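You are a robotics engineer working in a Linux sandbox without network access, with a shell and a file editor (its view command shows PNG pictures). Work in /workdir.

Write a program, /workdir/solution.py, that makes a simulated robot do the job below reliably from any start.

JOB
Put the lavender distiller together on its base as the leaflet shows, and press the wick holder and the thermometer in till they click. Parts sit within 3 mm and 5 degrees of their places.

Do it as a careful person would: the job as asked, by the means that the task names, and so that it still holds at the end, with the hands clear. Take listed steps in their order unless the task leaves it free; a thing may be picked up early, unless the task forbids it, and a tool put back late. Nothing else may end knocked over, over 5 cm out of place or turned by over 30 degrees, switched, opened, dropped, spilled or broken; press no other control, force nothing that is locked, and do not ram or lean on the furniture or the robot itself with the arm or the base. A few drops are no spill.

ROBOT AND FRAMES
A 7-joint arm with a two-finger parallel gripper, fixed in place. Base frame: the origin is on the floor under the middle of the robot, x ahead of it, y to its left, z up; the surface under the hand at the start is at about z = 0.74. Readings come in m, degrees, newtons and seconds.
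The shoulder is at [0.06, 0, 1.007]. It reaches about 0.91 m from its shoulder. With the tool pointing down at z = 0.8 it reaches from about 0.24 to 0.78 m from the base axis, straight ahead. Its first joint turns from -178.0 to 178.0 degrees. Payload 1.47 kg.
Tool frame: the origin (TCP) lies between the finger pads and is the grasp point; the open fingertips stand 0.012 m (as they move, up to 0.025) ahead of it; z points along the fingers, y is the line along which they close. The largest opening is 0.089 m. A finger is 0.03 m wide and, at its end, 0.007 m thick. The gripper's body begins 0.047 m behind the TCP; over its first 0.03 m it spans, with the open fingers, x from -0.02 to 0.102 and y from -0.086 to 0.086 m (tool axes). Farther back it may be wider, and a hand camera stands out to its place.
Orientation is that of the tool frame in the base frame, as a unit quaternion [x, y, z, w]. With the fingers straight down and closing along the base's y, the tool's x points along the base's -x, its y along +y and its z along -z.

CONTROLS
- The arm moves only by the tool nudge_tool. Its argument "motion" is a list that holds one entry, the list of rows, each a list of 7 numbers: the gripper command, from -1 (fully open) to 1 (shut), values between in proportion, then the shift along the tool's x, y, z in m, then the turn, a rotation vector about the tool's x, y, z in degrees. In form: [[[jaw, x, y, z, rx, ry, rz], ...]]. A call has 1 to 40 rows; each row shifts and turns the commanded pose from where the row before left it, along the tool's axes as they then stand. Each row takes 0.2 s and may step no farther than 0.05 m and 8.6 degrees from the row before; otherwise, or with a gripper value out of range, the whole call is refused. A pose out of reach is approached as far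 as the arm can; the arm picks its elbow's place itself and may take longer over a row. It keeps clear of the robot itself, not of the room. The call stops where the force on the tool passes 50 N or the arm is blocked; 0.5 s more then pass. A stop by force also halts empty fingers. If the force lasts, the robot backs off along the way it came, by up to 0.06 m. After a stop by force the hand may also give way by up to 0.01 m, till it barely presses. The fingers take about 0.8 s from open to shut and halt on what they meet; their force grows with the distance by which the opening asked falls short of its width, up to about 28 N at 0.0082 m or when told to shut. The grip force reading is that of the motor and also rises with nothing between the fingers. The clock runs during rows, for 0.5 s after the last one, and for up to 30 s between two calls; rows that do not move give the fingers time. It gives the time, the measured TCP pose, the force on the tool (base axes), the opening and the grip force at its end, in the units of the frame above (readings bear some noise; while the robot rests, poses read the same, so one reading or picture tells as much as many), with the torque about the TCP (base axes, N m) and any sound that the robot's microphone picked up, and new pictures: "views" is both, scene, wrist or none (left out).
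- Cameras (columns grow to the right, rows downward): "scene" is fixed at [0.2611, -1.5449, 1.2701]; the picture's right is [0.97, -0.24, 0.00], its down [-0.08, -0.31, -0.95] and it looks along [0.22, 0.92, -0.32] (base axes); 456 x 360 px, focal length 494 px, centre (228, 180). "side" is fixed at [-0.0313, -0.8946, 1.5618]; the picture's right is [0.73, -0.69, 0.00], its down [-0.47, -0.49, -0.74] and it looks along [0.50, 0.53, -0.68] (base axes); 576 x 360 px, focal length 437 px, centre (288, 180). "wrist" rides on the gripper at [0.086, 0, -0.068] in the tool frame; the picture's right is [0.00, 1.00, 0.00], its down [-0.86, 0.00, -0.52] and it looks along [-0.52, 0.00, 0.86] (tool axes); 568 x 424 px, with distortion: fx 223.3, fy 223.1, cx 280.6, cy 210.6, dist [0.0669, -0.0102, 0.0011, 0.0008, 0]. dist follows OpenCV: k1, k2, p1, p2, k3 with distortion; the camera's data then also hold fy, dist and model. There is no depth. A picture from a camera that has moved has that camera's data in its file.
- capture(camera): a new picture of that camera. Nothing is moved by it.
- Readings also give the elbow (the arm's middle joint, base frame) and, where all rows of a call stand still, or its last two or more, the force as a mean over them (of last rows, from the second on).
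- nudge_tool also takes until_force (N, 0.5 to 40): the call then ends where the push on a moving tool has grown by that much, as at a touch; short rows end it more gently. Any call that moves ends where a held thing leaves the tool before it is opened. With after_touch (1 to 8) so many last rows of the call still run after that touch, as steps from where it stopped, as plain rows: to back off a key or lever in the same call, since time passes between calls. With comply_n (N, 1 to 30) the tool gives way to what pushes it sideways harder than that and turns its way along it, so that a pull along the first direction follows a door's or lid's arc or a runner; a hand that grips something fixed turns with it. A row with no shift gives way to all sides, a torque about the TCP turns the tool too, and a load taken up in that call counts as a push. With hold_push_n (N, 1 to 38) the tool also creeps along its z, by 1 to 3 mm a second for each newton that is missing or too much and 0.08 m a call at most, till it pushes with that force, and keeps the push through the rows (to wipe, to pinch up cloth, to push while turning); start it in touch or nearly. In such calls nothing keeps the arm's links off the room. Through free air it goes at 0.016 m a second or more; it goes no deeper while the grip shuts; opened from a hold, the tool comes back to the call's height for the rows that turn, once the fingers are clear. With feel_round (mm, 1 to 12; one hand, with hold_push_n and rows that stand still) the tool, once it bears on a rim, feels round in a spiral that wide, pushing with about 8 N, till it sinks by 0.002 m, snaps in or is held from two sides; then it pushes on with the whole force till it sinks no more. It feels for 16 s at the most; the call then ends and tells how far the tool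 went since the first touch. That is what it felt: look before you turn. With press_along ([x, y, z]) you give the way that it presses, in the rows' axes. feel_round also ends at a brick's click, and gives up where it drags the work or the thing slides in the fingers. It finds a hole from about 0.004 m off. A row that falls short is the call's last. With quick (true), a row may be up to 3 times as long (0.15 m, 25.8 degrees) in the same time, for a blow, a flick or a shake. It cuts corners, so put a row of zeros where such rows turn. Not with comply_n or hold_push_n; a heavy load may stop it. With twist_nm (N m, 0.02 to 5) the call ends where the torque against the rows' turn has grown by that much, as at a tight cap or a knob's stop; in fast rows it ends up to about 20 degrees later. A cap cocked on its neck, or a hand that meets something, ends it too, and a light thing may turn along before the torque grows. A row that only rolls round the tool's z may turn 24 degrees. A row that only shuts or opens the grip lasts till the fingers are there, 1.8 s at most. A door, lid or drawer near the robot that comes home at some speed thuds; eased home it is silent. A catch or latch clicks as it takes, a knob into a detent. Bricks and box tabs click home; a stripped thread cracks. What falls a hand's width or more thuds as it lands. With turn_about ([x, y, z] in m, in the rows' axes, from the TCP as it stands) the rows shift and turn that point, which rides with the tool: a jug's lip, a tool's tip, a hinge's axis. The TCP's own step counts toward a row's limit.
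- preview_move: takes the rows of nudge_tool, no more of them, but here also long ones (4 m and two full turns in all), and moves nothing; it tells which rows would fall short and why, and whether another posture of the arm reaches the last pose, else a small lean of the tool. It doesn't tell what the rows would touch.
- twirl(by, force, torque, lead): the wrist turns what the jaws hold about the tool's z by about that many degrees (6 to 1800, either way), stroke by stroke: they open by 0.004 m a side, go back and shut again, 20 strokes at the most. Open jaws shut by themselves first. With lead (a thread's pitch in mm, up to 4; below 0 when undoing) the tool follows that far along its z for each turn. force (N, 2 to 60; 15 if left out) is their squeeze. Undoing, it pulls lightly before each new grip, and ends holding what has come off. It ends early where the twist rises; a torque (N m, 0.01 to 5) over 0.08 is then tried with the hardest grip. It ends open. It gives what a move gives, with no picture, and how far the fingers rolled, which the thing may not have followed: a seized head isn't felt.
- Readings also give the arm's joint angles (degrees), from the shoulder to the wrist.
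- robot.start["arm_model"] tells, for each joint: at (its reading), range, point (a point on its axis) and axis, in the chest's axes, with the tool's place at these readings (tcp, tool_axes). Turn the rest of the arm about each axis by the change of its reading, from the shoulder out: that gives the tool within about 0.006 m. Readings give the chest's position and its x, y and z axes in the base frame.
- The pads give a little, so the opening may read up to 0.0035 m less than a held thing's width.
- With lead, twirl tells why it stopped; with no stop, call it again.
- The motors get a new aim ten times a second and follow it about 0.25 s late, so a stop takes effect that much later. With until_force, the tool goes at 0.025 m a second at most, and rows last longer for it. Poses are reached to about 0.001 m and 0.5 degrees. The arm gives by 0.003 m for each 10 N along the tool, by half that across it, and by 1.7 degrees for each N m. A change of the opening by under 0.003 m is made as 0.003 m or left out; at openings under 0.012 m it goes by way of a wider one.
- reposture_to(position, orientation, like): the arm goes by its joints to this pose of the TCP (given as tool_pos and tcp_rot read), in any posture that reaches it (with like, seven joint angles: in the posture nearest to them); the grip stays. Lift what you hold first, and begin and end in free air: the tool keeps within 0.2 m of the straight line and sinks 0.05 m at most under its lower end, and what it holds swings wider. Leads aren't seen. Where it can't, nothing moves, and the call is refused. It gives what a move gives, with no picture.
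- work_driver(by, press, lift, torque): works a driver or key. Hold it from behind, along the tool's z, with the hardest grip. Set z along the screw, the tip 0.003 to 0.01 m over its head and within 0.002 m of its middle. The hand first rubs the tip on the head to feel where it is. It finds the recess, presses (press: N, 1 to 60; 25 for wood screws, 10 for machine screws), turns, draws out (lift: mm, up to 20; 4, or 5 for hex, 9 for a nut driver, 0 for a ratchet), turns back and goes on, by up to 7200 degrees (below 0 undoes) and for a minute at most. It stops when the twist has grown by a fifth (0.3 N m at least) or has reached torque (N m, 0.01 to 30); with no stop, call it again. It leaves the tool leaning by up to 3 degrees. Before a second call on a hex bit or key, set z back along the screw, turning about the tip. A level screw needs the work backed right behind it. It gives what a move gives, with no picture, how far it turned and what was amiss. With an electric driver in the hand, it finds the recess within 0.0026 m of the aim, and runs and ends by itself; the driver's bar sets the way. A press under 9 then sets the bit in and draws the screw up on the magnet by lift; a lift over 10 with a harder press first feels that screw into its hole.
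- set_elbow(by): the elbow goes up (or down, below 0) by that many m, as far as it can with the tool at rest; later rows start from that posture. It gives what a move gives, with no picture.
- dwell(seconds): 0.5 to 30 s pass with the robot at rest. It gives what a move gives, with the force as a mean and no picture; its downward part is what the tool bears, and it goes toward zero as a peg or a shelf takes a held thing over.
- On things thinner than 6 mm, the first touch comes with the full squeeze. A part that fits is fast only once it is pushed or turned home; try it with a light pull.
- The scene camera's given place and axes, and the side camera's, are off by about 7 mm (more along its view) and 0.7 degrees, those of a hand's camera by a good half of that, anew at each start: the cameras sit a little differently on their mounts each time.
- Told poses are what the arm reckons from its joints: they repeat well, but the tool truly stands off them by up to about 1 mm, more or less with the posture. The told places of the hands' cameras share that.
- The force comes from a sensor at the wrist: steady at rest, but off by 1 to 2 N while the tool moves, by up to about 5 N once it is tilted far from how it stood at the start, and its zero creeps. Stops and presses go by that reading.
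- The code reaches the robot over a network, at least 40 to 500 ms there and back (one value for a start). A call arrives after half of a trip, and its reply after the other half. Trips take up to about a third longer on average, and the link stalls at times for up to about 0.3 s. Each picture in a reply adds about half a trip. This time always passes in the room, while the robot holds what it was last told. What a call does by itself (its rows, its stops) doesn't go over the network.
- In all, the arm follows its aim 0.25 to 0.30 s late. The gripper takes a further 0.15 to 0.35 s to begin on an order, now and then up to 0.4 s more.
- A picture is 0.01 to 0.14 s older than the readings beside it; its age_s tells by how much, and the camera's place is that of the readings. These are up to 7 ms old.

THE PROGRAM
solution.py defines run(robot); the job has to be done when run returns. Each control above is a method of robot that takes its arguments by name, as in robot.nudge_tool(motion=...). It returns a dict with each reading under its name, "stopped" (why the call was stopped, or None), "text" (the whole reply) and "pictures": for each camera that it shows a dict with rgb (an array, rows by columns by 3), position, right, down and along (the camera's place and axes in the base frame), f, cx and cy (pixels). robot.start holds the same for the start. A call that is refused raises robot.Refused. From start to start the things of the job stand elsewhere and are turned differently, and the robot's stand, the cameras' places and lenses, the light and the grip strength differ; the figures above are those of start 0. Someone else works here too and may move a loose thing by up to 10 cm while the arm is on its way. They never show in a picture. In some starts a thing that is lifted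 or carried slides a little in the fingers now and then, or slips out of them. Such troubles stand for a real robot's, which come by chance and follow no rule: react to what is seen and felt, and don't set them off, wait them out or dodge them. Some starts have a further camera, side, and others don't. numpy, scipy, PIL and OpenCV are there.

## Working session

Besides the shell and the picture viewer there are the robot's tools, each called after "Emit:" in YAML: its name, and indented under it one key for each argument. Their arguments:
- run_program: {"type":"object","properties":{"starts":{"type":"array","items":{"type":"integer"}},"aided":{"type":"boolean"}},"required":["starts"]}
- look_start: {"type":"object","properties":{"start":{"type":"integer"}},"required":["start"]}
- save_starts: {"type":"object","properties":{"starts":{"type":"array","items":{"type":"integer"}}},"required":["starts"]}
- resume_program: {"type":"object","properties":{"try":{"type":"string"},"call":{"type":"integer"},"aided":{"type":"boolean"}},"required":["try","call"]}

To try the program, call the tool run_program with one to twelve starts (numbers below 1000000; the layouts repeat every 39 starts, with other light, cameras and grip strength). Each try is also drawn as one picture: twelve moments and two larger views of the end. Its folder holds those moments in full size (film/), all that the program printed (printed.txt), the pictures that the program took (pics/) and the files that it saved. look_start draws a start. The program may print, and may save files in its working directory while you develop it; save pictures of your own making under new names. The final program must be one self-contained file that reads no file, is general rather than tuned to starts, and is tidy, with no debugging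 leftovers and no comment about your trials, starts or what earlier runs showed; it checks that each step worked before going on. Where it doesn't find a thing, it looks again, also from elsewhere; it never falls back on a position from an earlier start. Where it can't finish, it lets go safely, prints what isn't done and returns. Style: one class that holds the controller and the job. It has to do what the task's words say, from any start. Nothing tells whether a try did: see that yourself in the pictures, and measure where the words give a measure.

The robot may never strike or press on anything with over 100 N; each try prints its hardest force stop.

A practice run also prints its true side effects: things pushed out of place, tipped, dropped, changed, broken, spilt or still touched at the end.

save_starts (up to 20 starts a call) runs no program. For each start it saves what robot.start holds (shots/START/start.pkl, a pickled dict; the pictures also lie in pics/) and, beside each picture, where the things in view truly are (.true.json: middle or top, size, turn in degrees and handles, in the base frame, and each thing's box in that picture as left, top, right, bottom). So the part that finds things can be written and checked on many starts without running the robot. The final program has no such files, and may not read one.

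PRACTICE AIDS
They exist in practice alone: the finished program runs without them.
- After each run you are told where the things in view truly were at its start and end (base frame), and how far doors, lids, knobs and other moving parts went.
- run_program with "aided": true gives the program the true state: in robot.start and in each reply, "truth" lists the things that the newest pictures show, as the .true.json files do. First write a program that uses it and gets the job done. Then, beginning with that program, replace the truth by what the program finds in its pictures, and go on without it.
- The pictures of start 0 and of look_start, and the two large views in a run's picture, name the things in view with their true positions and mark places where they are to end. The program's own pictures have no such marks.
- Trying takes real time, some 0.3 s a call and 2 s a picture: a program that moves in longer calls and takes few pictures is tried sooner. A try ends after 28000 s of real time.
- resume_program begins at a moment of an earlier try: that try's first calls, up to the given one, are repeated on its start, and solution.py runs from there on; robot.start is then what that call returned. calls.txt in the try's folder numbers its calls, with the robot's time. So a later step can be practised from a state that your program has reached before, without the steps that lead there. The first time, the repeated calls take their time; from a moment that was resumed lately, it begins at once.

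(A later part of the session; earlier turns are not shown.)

Emit:
run_program:
  starts: [70,71,60,65,64,68,41,42,46,51]
  aided: true

```text
start 70: the program ran to its end; ended at 884 s after 437 calls; force stops 0; side effects: none; picture: runs/024_start70/film.png
truly, at the start (base frame, m): distiller base middle [0.576, 0.035, 0.776], turned -97.0 degrees; spirit burner middle [0.335, -0.068, 0.754], turned -87.0 degrees; oil flask middle [0.406, -0.342, 0.768], turned 75.0 degrees; small funnel middle [0.417, 0.029, 0.755], turned 42.0 degrees; cooler stand middle [0.565, -0.28, 0.791], turned 108.0 degrees; copper pot middle [0.63, 0.299, 0.782], turned 79.0 degrees; sieve plate middle [0.365, 0.239, 0.75], turned 142.0 degrees; copper column middle [0.429, 0.336, 0.776], turned 29.0 degrees; lavender basket middle [0.336, 0.346, 0.768], turned -178.0 degrees; onion helmet middle [0.465, 0.486, 0.775], turned -65.0 degrees; cooling bucket middle [0.414, -0.21, 0.779], turned 56.0 degrees; copper worm middle [0.276, 0.023, 0.797], turned -140.0 degrees; bucket lid middle [0.584, -0.424, 0.751], turned -120.0 degrees; swan neck middle [0.345, -0.365, 0.8], turned -90.0 degrees; wick holder middle [0.286, 0.158, 0.749], turned -22.0 degrees; thermometer middle [0.38, -0.09, 0.776], turned -90.0 degrees
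truly, at the end (base frame, m): distiller base middle [0.576, 0.035, 0.776], turned -97.0 degrees; spirit burner middle [0.587, 0.109, 0.77], turned -64.0 degrees; oil flask middle [0.567, -0.04, 0.784], turned 99.0 degrees; small funnel middle [0.567, -0.041, 0.815], turned 34.0 degrees; cooler stand middle [0.567, -0.04, 0.807], turned 143.0 degrees; copper pot middle [0.586, 0.109, 0.848], turned 57.0 degrees; sieve plate middle [0.587, 0.109, 0.889], turned 164.0 degrees; copper column middle [0.586, 0.108, 0.918], turned -8.0 degrees; lavender basket middle [0.586, 0.108, 0.934], turned 175.0 degrees; onion helmet middle [0.586, 0.108, 0.98], turned -105.0 degrees; cooling bucket middle [0.566, -0.039, 0.891], turned 95.0 degrees; copper worm middle [0.567, -0.04, 0.896], turned 169.0 degrees; bucket lid middle [0.567, -0.04, 0.935], turned -82.0 degrees; swan neck middle [0.576, 0.033, 0.994], turned -98.0 degrees; wick holder middle [0.587, 0.109, 0.789], turned -11.0 degrees; thermometer middle [0.573, 0.009, 1.046], turned -69.0 degrees
The distiller is assembled.
calls 437 pics 137 real 1011 cpu 112 sim 883.6 eye [-0.5  1.6  3.8] [ 0.1 -0.4  0.3]

start 71: the program ran to its end; ended at 897 s after 533 calls; force stops 0; side effects: none; picture: runs/024_start71/film.png
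truly, at the start (base frame, m): distiller base middle [0.581, -0.201, 0.776], turned -5.0 degrees; spirit burner middle [0.404, -0.019, 0.754], turned 32.0 degrees; oil flask middle [0.455, -0.337, 0.768], turned -29.0 degrees; small funnel middle [0.315, -0.208, 0.755], turned 39.0 degrees; cooler stand middle [0.611, -0.529, 0.791], turned -66.0 degrees; copper pot middle [0.658, -0.02, 0.782], turned -80.0 degrees; sieve plate middle [0.34, 0.064, 0.75], turned -50.0 degrees; copper column middle [0.486, 0.009, 0.776], turned -85.0 degrees; lavender basket middle [0.474, 0.103, 0.768], turned -91.0 degrees; onion helmet middle [0.547, 0.29, 0.775], turned -122.0 degrees; cooling bucket middle [0.445, -0.444, 0.779], turned 160.0 degrees; copper worm middle [0.32, -0.086, 0.797], turned 82.0 degrees; bucket lid middle [0.484, -0.648, 0.751], turned -99.0 degrees; swan neck middle [0.345, -0.565, 0.8], turned -90.0 degrees; wick holder middle [0.281, -0.019, 0.749], turned -144.0 degrees; thermometer middle [0.38, -0.29, 0.776], turned -90.0 degrees
truly, at the end (base frame, m): distiller base middle [0.581, -0.201, 0.776], turned -5.0 degrees; spirit burner middle [0.507, -0.195, 0.77], turned 14.0 degrees; oil flask middle [0.655, -0.207, 0.784], turned -3.0 degrees; small funnel middle [0.655, -0.207, 0.815], turned 48.0 degrees; cooler stand middle [0.656, -0.207, 0.807], turned -124.0 degrees; copper pot middle [0.506, -0.194, 0.848], turned -100.0 degrees; sieve plate middle [0.507, -0.195, 0.889], turned -84.0 degrees; copper column middle [0.507, -0.194, 0.918], turned -105.0 degrees; lavender basket middle [0.507, -0.193, 0.934], turned -141.0 degrees; onion helmet middle [0.507, -0.193, 0.98], turned -176.0 degrees; cooling bucket middle [0.656, -0.207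, 0.891], turned -160.0 degrees; copper worm middle [0.657, -0.207, 0.896], turned 50.0 degrees; bucket lid middle [0.657, -0.207, 0.935], turned -59.0 degrees; swan neck middle [0.582, -0.2, 0.994], turned -5.0 degrees; wick holder middle [0.507, -0.195, 0.789], turned -8.0 degrees; thermometer middle [0.607, -0.202, 1.046], turned -65.0 degrees
the wick holder stands otherwise than it seemed
the stand slipped out of the fingers
The distiller is assembled.
calls 533 pics 168 real 1004 cpu 127 sim 897.3 eye [ 2.9 -0.4  6.9] [-0.7  0.2 -0.1]

start 60: the program ran to its end; ended at 978 s after 488 calls; force stops 0; side effects: none; picture: runs/024_start60/film.png
truly, at the start (base frame, m): distiller base middle [0.559, 0.369, 0.776], turned -144.0 degrees; spirit burner middle [0.255, 0.266, 0.754], turned -19.0 degrees; oil flask middle [0.881, -0.059, 0.768], turned 57.0 degrees; small funnel middle [0.597, 0.124, 0.755], turned -65.0 degrees; cooler stand middle [0.658, 0.207, 0.791], turned -36.0 degrees; copper pot middle [0.449, 0.578, 0.782], turned -63.0 degrees; sieve plate middle [0.208, 0.382, 0.75], turned -70.0 degrees; copper column middle [0.333, 0.362, 0.776], turned 123.0 degrees; lavender basket middle [0.347, 0.465, 0.768], turned 12.0 degrees; onion helmet middle [0.312, 0.662, 0.775], turned -179.0 degrees; cooling bucket middle [0.698, 0.001, 0.779], turned 55.0 degrees; copper worm middle [0.387, 0.128, 0.797], turned -31.0 degrees; bucket lid middle [0.832, 0.056, 0.751], turned -41.0 degrees; swan neck middle [0.644, -0.085, 0.8], turned -45.0 degrees; wick holder middle [0.432, 0.05, 0.749], turned -124.0 degrees; thermometer middle [0.474, 0.134, 0.776], turned -45.0 degrees
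truly, at the end (base frame, m): distiller base middle [0.56, 0.369, 0.776], turned -144.0 degrees; spirit burner middle [0.621, 0.413, 0.77], turned -28.0 degrees; oil flask middle [0.499, 0.325, 0.784], turned 93.0 degrees; small funnel middle [0.499, 0.325, 0.815], turned 24.0 degrees; cooler stand middle [0.499, 0.325, 0.807], turned -24.0 degrees; copper pot middle [0.621, 0.413, 0.848], turned -88.0 degrees; sieve plate middle [0.622, 0.413, 0.889], turned -94.0 degrees; copper column middle [0.621, 0.413, 0.918], turned 99.0 degrees; lavender basket middle [0.622, 0.413, 0.934], turned 2.0 degrees; onion helmet middle [0.622, 0.413, 0.98], turned 142.0 degrees; cooling bucket middle [0.498, 0.325, 0.891], turned 76.0 degrees; copper worm middle [0.499, 0.325, 0.896], turned -10.0 degrees; bucket lid middle [0.499, 0.325, 0.935], turned -7.0 degrees; swan neck middle [0.56, 0.369, 0.994], turned -145.0 degrees; wick holder middle [0.621, 0.413, 0.789], turned -23.0 degrees; thermometer middle [0.54, 0.354, 1.046], turned -24.0 degrees
the fingers missed the lid
the lid is not where it seemed to be
The distiller is assembled.
calls 488 pics 140 real 1071 cpu 112 sim 977.4 eye [-0.9 -0.5  2.1] [ 0.2  0.  -0.2]

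start 65: the program ran to its end; ended at 768 s after 429 calls; force stops 0; side effects: none; picture: runs/024_start65/film.png
truly, at the start (base frame, m): distiller base middle [0.662, 0.352, 0.776], turned -135.0 degrees; spirit burner middle [0.275, 0.34, 0.754], turned 125.0 degrees; oil flask middle [0.795, -0.14, 0.768], turned -22.0 degrees; small funnel middle [0.334, 0.548, 0.755], turned -15.0 degrees; cooler stand middle [0.743, 0.174, 0.791], turned 55.0 degrees; copper pot middle [0.435, 0.38, 0.782], turned -88.0 degrees; sieve plate middle [0.214, 0.485, 0.75], turned -127.0 degrees; copper column middle [0.475, 0.234, 0.776], turned -127.0 degrees; lavender basket middle [0.171, 0.416, 0.768], turned -27.0 degrees; onion helmet middle [0.45, 0.581, 0.775], turned -108.0 degrees; cooling bucket middle [0.672, 0.072, 0.779], turned 143.0 degrees; copper worm middle [0.337, 0.245, 0.797], turned 126.0 degrees; bucket lid middle [0.576, 0.004, 0.751], turned -47.0 degrees; swan neck middle [0.679, -0.12, 0.8], turned -45.0 degrees; wick holder middle [0.133, 0.359, 0.749], turned -114.0 degrees; thermometer middle [0.509, 0.099, 0.776], turned -45.0 degrees
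truly, at the end (base frame, m): distiller base middle [0.662, 0.352, 0.776], turned -135.0 degrees; spirit burner middle [0.716, 0.405, 0.77], turned 96.0 degrees; oil flask middle [0.609, 0.299, 0.784], turned 23.0 degrees; small funnel middle [0.609, 0.299, 0.815], turned -38.0 degrees; cooler stand middle [0.609, 0.299, 0.807], turned -15.0 degrees; copper pot middle [0.715, 0.405, 0.848], turned -103.0 degrees; sieve plate middle [0.716, 0.405, 0.889], turned -172.0 degrees; copper column middle [0.715, 0.404, 0.918], turned -127.0 degrees; lavender basket middle [0.715, 0.405, 0.934], turned -73.0 degrees; onion helmet middle [0.716, 0.404, 0.98], turned -128.0 degrees; cooling bucket middle [0.609, 0.299, 0.891], turned 172.0 degrees; copper worm middle [0.609, 0.299, 0.896], turned 138.0 degrees; bucket lid middle [0.61, 0.299, 0.935], turned -2.0 degrees; swan neck middle [0.662, 0.351, 0.994], turned -135.0 degrees; wick holder middle [0.716, 0.405, 0.789], turned 12.0 degrees; thermometer middle [0.644, 0.334, 1.046], turned -30.0 degrees
the helmet moved
The distiller is assembled.
calls 429 pics 132 real 904 cpu 108 sim 767.7 eye [ 0.2 -3.2  2.1] [-0.5 -0.2 -0.1]

start 64: the program ran to its end; ended at 897 s after 428 calls; force stops 0; side effects: none; picture: runs/024_start64/film.png
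truly, at the start (base frame, m): distiller base middle [0.534, -0.021, 0.776], turned -91.0 degrees; spirit burner middle [0.45, 0.267, 0.754], turned 54.0 degrees; oil flask middle [0.321, -0.067, 0.768], turned 41.0 degrees; small funnel middle [0.312, 0.046, 0.755], turned 87.0 degrees; cooler stand middle [0.583, -0.319, 0.791], turned -59.0 degrees; copper pot middle [0.741, 0.148, 0.782], turned 157.0 degrees; sieve plate middle [0.504, 0.383, 0.75], turned -156.0 degrees; copper column middle [0.546, 0.282, 0.776], turned 120.0 degrees; lavender basket middle [0.358, 0.375, 0.768], turned 3.0 degrees; onion helmet middle [0.69, 0.322, 0.775], turned -20.0 degrees; cooling bucket middle [0.431, -0.304, 0.779], turned -161.0 degrees; copper worm middle [0.387, -0.189, 0.797], turned -161.0 degrees; bucket lid middle [0.49, -0.497, 0.751], turned -152.0 degrees; swan neck middle [0.345, -0.365, 0.8], turned -90.0 degrees; wick holder middle [0.678, 0.0, 0.749], turned -65.0 degrees; thermometer middle [0.38, -0.09, 0.776], turned -90.0 degrees
truly, at the end (base frame, m): distiller base middle [0.534, -0.021, 0.776], turned -91.0 degrees; spirit burner middle [0.536, 0.053, 0.77], turned 33.0 degrees; oil flask middle [0.532, -0.096, 0.784], turned 40.0 degrees; small funnel middle [0.532, -0.096, 0.815], turned 50.0 degrees; cooler stand middle [0.533, -0.095, 0.807], turned -91.0 degrees; copper pot middle [0.535, 0.054, 0.848], turned 156.0 degrees; sieve plate middle [0.536, 0.055, 0.889], turned -158.0 degrees; copper column middle [0.536, 0.054, 0.918], turned 104.0 degrees; lavender basket middle [0.535, 0.054, 0.934], turned -178.0 degrees; onion helmet middle [0.535, 0.054, 0.98], turned -36.0 degrees; cooling bucket middle [0.533, -0.096, 0.891],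 turned -132.0 degrees; copper worm middle [0.532, -0.096, 0.896], turned -152.0 degrees; bucket lid middle [0.532, -0.096, 0.935], turned -138.0 degrees; swan neck middle [0.533, -0.022, 0.994], turned -91.0 degrees; wick holder middle [0.536, 0.053, 0.789], turned -72.0 degrees; thermometer middle [0.533, -0.046, 1.046], turned -46.0 degrees
the burner moved
The distiller is assembled.
calls 428 pics 133 real 978 cpu 99 sim 896.7 eye [-1.3  1.1  3.8] [-0.3 -0.5 -0.3]

start 68: the program ran to its end; ended at 808 s after 472 calls; force stops 0; side effects: none; picture: runs/024_start68/film.png
truly, at the start (base frame, m): distiller base middle [0.479, 0.467, 0.776], turned 44.0 degrees; spirit burner middle [0.468, 0.264, 0.754], turned -42.0 degrees; oil flask middle [0.729, 0.139, 0.768], turned -7.0 degrees; small funnel middle [0.245, 0.287, 0.755], turned 141.0 degrees; cooler stand middle [0.562, 0.18, 0.791], turned 40.0 degrees; copper pot middle [0.388, 0.666, 0.782], turned -87.0 degrees; sieve plate middle [0.17, 0.429, 0.75], turned 109.0 degrees; copper column middle [0.335, 0.515, 0.776], turned -52.0 degrees; lavender basket middle [0.109, 0.529, 0.768], turned -41.0 degrees; onion helmet middle [0.174, 0.699, 0.775], turned 122.0 degrees; cooling bucket middle [0.611, 0.063, 0.779], turned -45.0 degrees; copper worm middle [0.399, 0.209, 0.798], turned -45.0 degrees; bucket lid middle [0.848, 0.005, 0.751], turned 122.0 degrees; swan neck middle [0.608, -0.049, 0.8], turned -45.0 degrees; thermometer middle [0.438, 0.17, 0.776], turned -45.0 degrees
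truly, at the end (base frame, m): distiller base middle [0.479, 0.467, 0.776], turned 44.0 degrees; spirit burner middle [0.425, 0.415, 0.77], turned -39.0 degrees; oil flask middle [0.533, 0.52, 0.784], turned 22.0 degrees; small funnel middle [0.532, 0.52, 0.815], turned 141.0 degrees; cooler stand middle [0.533, 0.519, 0.807], turned 164.0 degrees; copper pot middle [0.425, 0.415, 0.848], turned -102.0 degrees; sieve plate middle [0.426, 0.416, 0.889], turned 78.0 degrees; copper column middle [0.426, 0.415, 0.918], turned -28.0 degrees; lavender basket middle [0.425, 0.415, 0.934], turned -146.0 degrees; onion helmet middle [0.426, 0.416, 0.98], turned 92.0 degrees; cooling bucket middle [0.533, 0.52, 0.891], turned 59.0 degrees; copper worm middle [0.533, 0.52, 0.896], turned -33.0 degrees; bucket lid middle [0.533, 0.52, 0.935], turned 169.0 degrees; swan neck middle [0.479, 0.468, 0.994], turned 44.0 degrees; thermometer middle [0.497, 0.486, 1.046], turned -31.0 degrees; leaflet middle [0.861, 0.339, 0.873], turned -66.0 degrees
the burner moved
the column slipped out of the fingers
the lid slipped out of the fingers
The distiller is assembled.
calls 472 pics 146 real 904 cpu 95 sim 807.8 eye [-3.3  0.2 -3.4] [-0.1  0.1  0.1]

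start 41: the program ran to its end; ended at 718 s after 410 calls; force stops 0; side effects: none; picture: runs/024_start41/film.png
truly, at the start (base frame, m): distiller base middle [0.513, -0.011, 0.776], turned -88.0 degrees; spirit burner middle [0.543, 0.437, 0.754], turned -25.0 degrees; oil flask middle [0.372, -0.199, 0.768], turned -62.0 degrees; small funnel middle [0.633, 0.211, 0.755], turned -138.0 degrees; cooler stand middle [0.607, -0.258, 0.791], turned -25.0 degrees; copper pot middle [0.793, 0.152, 0.782], turned -131.0 degrees; sieve plate middle [0.362, 0.239, 0.75], turned 70.0 degrees; copper column middle [0.314, 0.077, 0.776], turned -91.0 degrees; lavender basket middle [0.407, 0.32, 0.768], turned 100.0 degrees; onion helmet middle [0.677, 0.373, 0.775], turned -74.0 degrees; cooling bucket middle [0.463, -0.265, 0.779], turned -94.0 degrees; copper worm middle [0.458, 0.203, 0.797], turned -1.0 degrees; bucket lid middle [0.551, -0.428, 0.751], turned -59.0 degrees; swan neck middle [0.345, -0.365, 0.8], turned -90.0 degrees; wick holder middle [0.321, -0.008, 0.749], turned -89.0 degrees; thermometer middle [0.38, -0.09, 0.776], turned -90.0 degrees
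truly, at the end (base frame, m): distiller base middle [0.513, -0.011, 0.776], turned -88.0 degrees; spirit burner middle [0.512, 0.064, 0.77], turned -22.0 degrees; oil flask middle [0.515, -0.086, 0.784], turned -46.0 degrees; small funnel middle [0.515, -0.087, 0.815], turned 174.0 degrees; cooler stand middle [0.516, -0.086, 0.807], turned 32.0 degrees; copper pot middle [0.511, 0.064, 0.848], turned -144.0 degrees; sieve plate middle [0.511, 0.065, 0.889], turned 27.0 degrees; copper column middle [0.511, 0.063, 0.918], turned -104.0 degrees; lavender basket middle [0.511, 0.062, 0.934], turned -2.0 degrees; onion helmet middle [0.511, 0.062, 0.98], turned -103.0 degrees; cooling bucket middle [0.516, -0.086, 0.891], turned -77.0 degrees; copper worm middle [0.516, -0.087, 0.896], turned -31.0 degrees; bucket lid middle [0.516, -0.087, 0.935], turned -27.0 degrees; swan neck middle [0.513, -0.013, 0.994], turned -88.0 degrees; wick holder middle [0.512, 0.064, 0.789], turned -68.0 degrees; thermometer middle [0.515, -0.038, 1.046], turned -42.0 degrees
The distiller is assembled.
calls 410 pics 126 real 881 cpu 95 sim 718.1 eye [-0.3  3.5 -8.1] [-0.4 -0.2 -0.4]

start 42: the program ran to its end; ended at 756 s after 435 calls; force stops 0; side effects: none; picture: runs/024_start42/film.png
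truly, at the start (base frame, m): distiller base middle [0.481, 0.417, 0.776], turned 129.0 degrees; spirit burner middle [0.193, 0.568, 0.754], turned -48.0 degrees; oil flask middle [0.36, 0.34, 0.768], turned -108.0 degrees; small funnel middle [0.377, 0.143, 0.755], turned -140.0 degrees; cooler stand middle [0.773, 0.164, 0.791], turned 59.0 degrees; copper pot middle [0.358, 0.626, 0.782], turned -43.0 degrees; sieve plate middle [0.208, 0.472, 0.75], turned 152.0 degrees; copper column middle [0.289, 0.407, 0.776], turned -30.0 degrees; lavender basket middle [0.202, 0.693, 0.768], turned -45.0 degrees; onion helmet middle [0.115, 0.73, 0.775], turned -62.0 degrees; cooling bucket middle [0.571, 0.127, 0.779], turned 173.0 degrees; copper worm middle [0.453, 0.077, 0.797], turned -93.0 degrees; bucket lid middle [0.68, 0.027, 0.751], turned -156.0 degrees; swan neck middle [0.573, -0.014, 0.8], turned -45.0 degrees; wick holder middle [0.288, 0.223, 0.749], turned -160.0 degrees; thermometer middle [0.403, 0.205, 0.776], turned -45.0 degrees
truly, at the end (base frame, m): distiller base middle [0.481, 0.417, 0.776], turned 129.0 degrees; spirit burner middle [0.528, 0.359, 0.77], turned -67.0 degrees; oil flask middle [0.435, 0.476, 0.784], turned -100.0 degrees; small funnel middle [0.434, 0.476, 0.815], turned -161.0 degrees; cooler stand middle [0.434, 0.476, 0.807], turned 129.0 degrees; copper pot middle [0.529, 0.359, 0.848], turned -64.0 degrees; sieve plate middle [0.529, 0.358, 0.889], turned 86.0 degrees; copper column middle [0.528, 0.359, 0.918], turned -50.0 degrees; lavender basket middle [0.528, 0.359, 0.934], turned -80.0 degrees; onion helmet middle [0.527, 0.359, 0.98], turned -117.0 degrees; cooling bucket middle [0.433, 0.476, 0.891], turned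 -148.0 degrees; copper worm middle [0.433, 0.477, 0.896], turned -32.0 degrees; bucket lid middle [0.433, 0.477, 0.935], turned -117.0 degrees; swan neck middle [0.48, 0.418, 0.994], turned 129.0 degrees; wick holder middle [0.528, 0.359, 0.789], turned -2.0 degrees; thermometer middle [0.464, 0.438, 1.046], turned -21.0 degrees
the burner moved
The distiller is assembled.
calls 435 pics 134 real 885 cpu 103 sim 755.6 eye [-0.6 -1.  -2.9] [-0.1  0.1  0.1]

start 46: the program ran to its end; ended at 944 s after 439 calls; force stops 0; side effects: none; picture: runs/024_start46/film.png
truly, at the start (base frame, m): distiller base middle [0.563, 0.526, 0.776], turned 40.0 degrees; spirit burner middle [0.174, 0.432, 0.754], turned -135.0 degrees; oil flask middle [0.786, 0.173, 0.768], turned 126.0 degrees; small funnel middle [0.341, 0.424, 0.755], turned 144.0 degrees; cooler stand middle [0.659, 0.318, 0.791], turned 118.0 degrees; copper pot middle [0.266, 0.5, 0.782], turned -33.0 degrees; sieve plate middle [0.356, 0.232, 0.75], turned -123.0 degrees; copper column middle [0.158, 0.609, 0.776], turned 29.0 degrees; lavender basket middle [0.271, 0.346, 0.768], turned 124.0 degrees; onion helmet middle [0.321, 0.651, 0.775], turned -114.0 degrees; cooling bucket middle [0.618, 0.168, 0.779], turned -30.0 degrees; copper worm middle [0.45, 0.13, 0.797], turned -153.0 degrees; bucket lid middle [0.782, 0.031, 0.751], turned 112.0 degrees; swan neck middle [0.644, -0.014, 0.8], turned -45.0 degrees; wick holder middle [0.484, 0.347, 0.749], turned -162.0 degrees; thermometer middle [0.474, 0.205, 0.776], turned -45.0 degrees
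truly, at the end (base frame, m): distiller base middle [0.563, 0.526, 0.776], turned 40.0 degrees; spirit burner middle [0.506, 0.477, 0.77], turned -131.0 degrees; oil flask middle [0.62, 0.575, 0.784], turned 152.0 degrees; small funnel middle [0.621, 0.575, 0.815], turned 123.0 degrees; cooler stand middle [0.62, 0.575, 0.807], turned 160.0 degrees; copper pot middle [0.506, 0.478, 0.848], turned -53.0 degrees; sieve plate middle [0.506, 0.479, 0.889], turned -128.0 degrees; copper column middle [0.506, 0.479, 0.918], turned 9.0 degrees; lavender basket middle [0.506, 0.48, 0.934], turned 88.0 degrees; onion helmet middle [0.506, 0.479, 0.98], turned -149.0 degrees; cooling bucket middle [0.621, 0.574, 0.891], turned 10.0 degrees; copper worm middle [0.621, 0.574, 0.896], turned -134.0 degrees; bucket lid middle [0.62, 0.575, 0.935], turned 152.0 degrees; swan neck middle [0.563, 0.527, 0.994], turned 39.0 degrees; thermometer middle [0.582, 0.543, 1.046], turned -36.0 degrees
the sieve moved
The distiller is assembled.
calls 439 pics 134 real 977 cpu 117 sim 943.3 eye [-1.5  1.   3.2] [-0.2  0.4 -0.1]

start 51: the program ran to its end; ended at 919 s after 435 calls; force stops 0; side effects: none; picture: runs/024_start51/film.png
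truly, at the start (base frame, m): distiller base middle [0.566, 0.459, 0.776], turned 45.0 degrees; spirit burner middle [0.326, 0.4, 0.754], turned 128.0 degrees; oil flask middle [0.878, 0.142, 0.768], turned 7.0 degrees; small funnel middle [0.261, 0.314, 0.755], turned 8.0 degrees; cooler stand middle [0.72, 0.32, 0.791], turned 114.0 degrees; copper pot middle [0.405, 0.598, 0.782], turned -56.0 degrees; sieve plate middle [0.282, 0.531, 0.75], turned -3.0 degrees; copper column middle [0.374, 0.457, 0.776], turned 121.0 degrees; lavender basket middle [0.163, 0.568, 0.768], turned 123.0 degrees; onion helmet middle [0.343, 0.736, 0.775], turned 174.0 degrees; cooling bucket middle [0.613, 0.165, 0.779], turned -125.0 degrees; copper worm middle [0.477, 0.128, 0.797], turned -26.0 degrees; bucket lid middle [0.745, 0.056, 0.751], turned 116.0 degrees; swan neck middle [0.644, -0.014, 0.8], turned -45.0 degrees; wick holder middle [0.252, 0.463, 0.749], turned 22.0 degrees; thermometer middle [0.474, 0.205, 0.776], turned -45.0 degrees
truly, at the end (base frame, m): distiller base middle [0.566, 0.459, 0.776], turned 45.0 degrees; spirit burner middle [0.514, 0.407, 0.77], turned 113.0 degrees; oil flask middle [0.62, 0.512, 0.784], turned 36.0 degrees; small funnel middle [0.62, 0.512, 0.815], turned -7.0 degrees; cooler stand middle [0.62, 0.512, 0.807], turned 165.0 degrees; copper pot middle [0.515, 0.406, 0.848], turned -71.0 degrees; sieve plate middle [0.515, 0.407, 0.889], turned -17.0 degrees; copper column middle [0.514, 0.406, 0.918], turned 121.0 degrees; lavender basket middle [0.515, 0.407, 0.934], turned 79.0 degrees; onion helmet middle [0.514, 0.406, 0.98], turned 145.0 degrees; cooling bucket middle [0.62, 0.511, 0.891], turned -63.0 degrees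; copper worm middle [0.62, 0.511, 0.896], turned 4.0 degrees; bucket lid middle [0.62, 0.512, 0.935], turned 162.0 degrees; swan neck middle [0.567, 0.459, 0.994], turned 45.0 degrees; wick holder middle [0.514, 0.407, 0.789], turned 72.0 degrees; thermometer middle [0.585, 0.476, 1.046], turned -30.0 degrees
the wick holder slipped out of the fingers
The distiller is assembled.
calls 435 pics 135 real 974 cpu 108 sim 919.0 eye [1.6 1.3 6.1] [ 0.1 -0.1  0.1]
```

```bash
cd /workdir; cd dev; cat build.sh; wc -l p*.py; ls
```

```text
#!/bin/bash
# build.sh [dbg [DROP-dict [SALT]] | final]
cd /workdir/dev
case $1 in
 dbg) D=${2:-'{}'}; cat p1_geo.py p2_job.py p3_arm.py p4_see.py p5_find.py p6_do.py t_truth.py dbg.py | sed "s/^DROP = {}; SALT = 0/DROP = $D; SALT = ${3:-0}/" > ../solution.py;;
 *) cat p1_geo.py p2_job.py p3_arm.py p4_see.py p5_find.py p6_do.py | grep -v '^ *self\.note(' > ../solution.py;;
esac
python3 -m py_compile ../solution.py && wc -l ../solution.py
  442 p1_geo.py
  240 p2_job.py
  309 p3_arm.py
  199 p4_see.py
  266 p5_find.py
  366 p6_do.py
 1822 total
ba.pkl
ba.py
ba2.py
build.sh
cam.py
dbg.py
e1.py
ed.py
geo.py
he6.npy
kin.py
lay.py
m1.py
m2.py
m3.py
m4.py
measured_dims.txt
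mv.py
n.sh
p1_geo.py
p2_job.py
p3_arm.py
p4_see.py
p5_find.py
p6_do.py
t_27.py
t_b.py
t_berth.py
t_bq.py
t_col.py
t_col2.py
t_col3.py
t_crop.py
t_dbg.py
t_drop.py
t_find.py
t_full.py
t_gate.py
t_id.py
t_leaf.py
t_load.py
t_log.py
t_map.py
t_mem.py
t_ov2.py
t_ov3.py
t_over.py
t_plan.py
t_pole.py
t_q.py
t_re.py
t_replay.py
t_roof.py
t_sets.py
t_sharp.py
t_stuck.py
t_survey.py
t_sweep.py
t_tr.py
t_truth.py
t_w.py
t_w1.py
t_x.py
t_x2.py
t_x3.py
t_x4.py
v1.py
```

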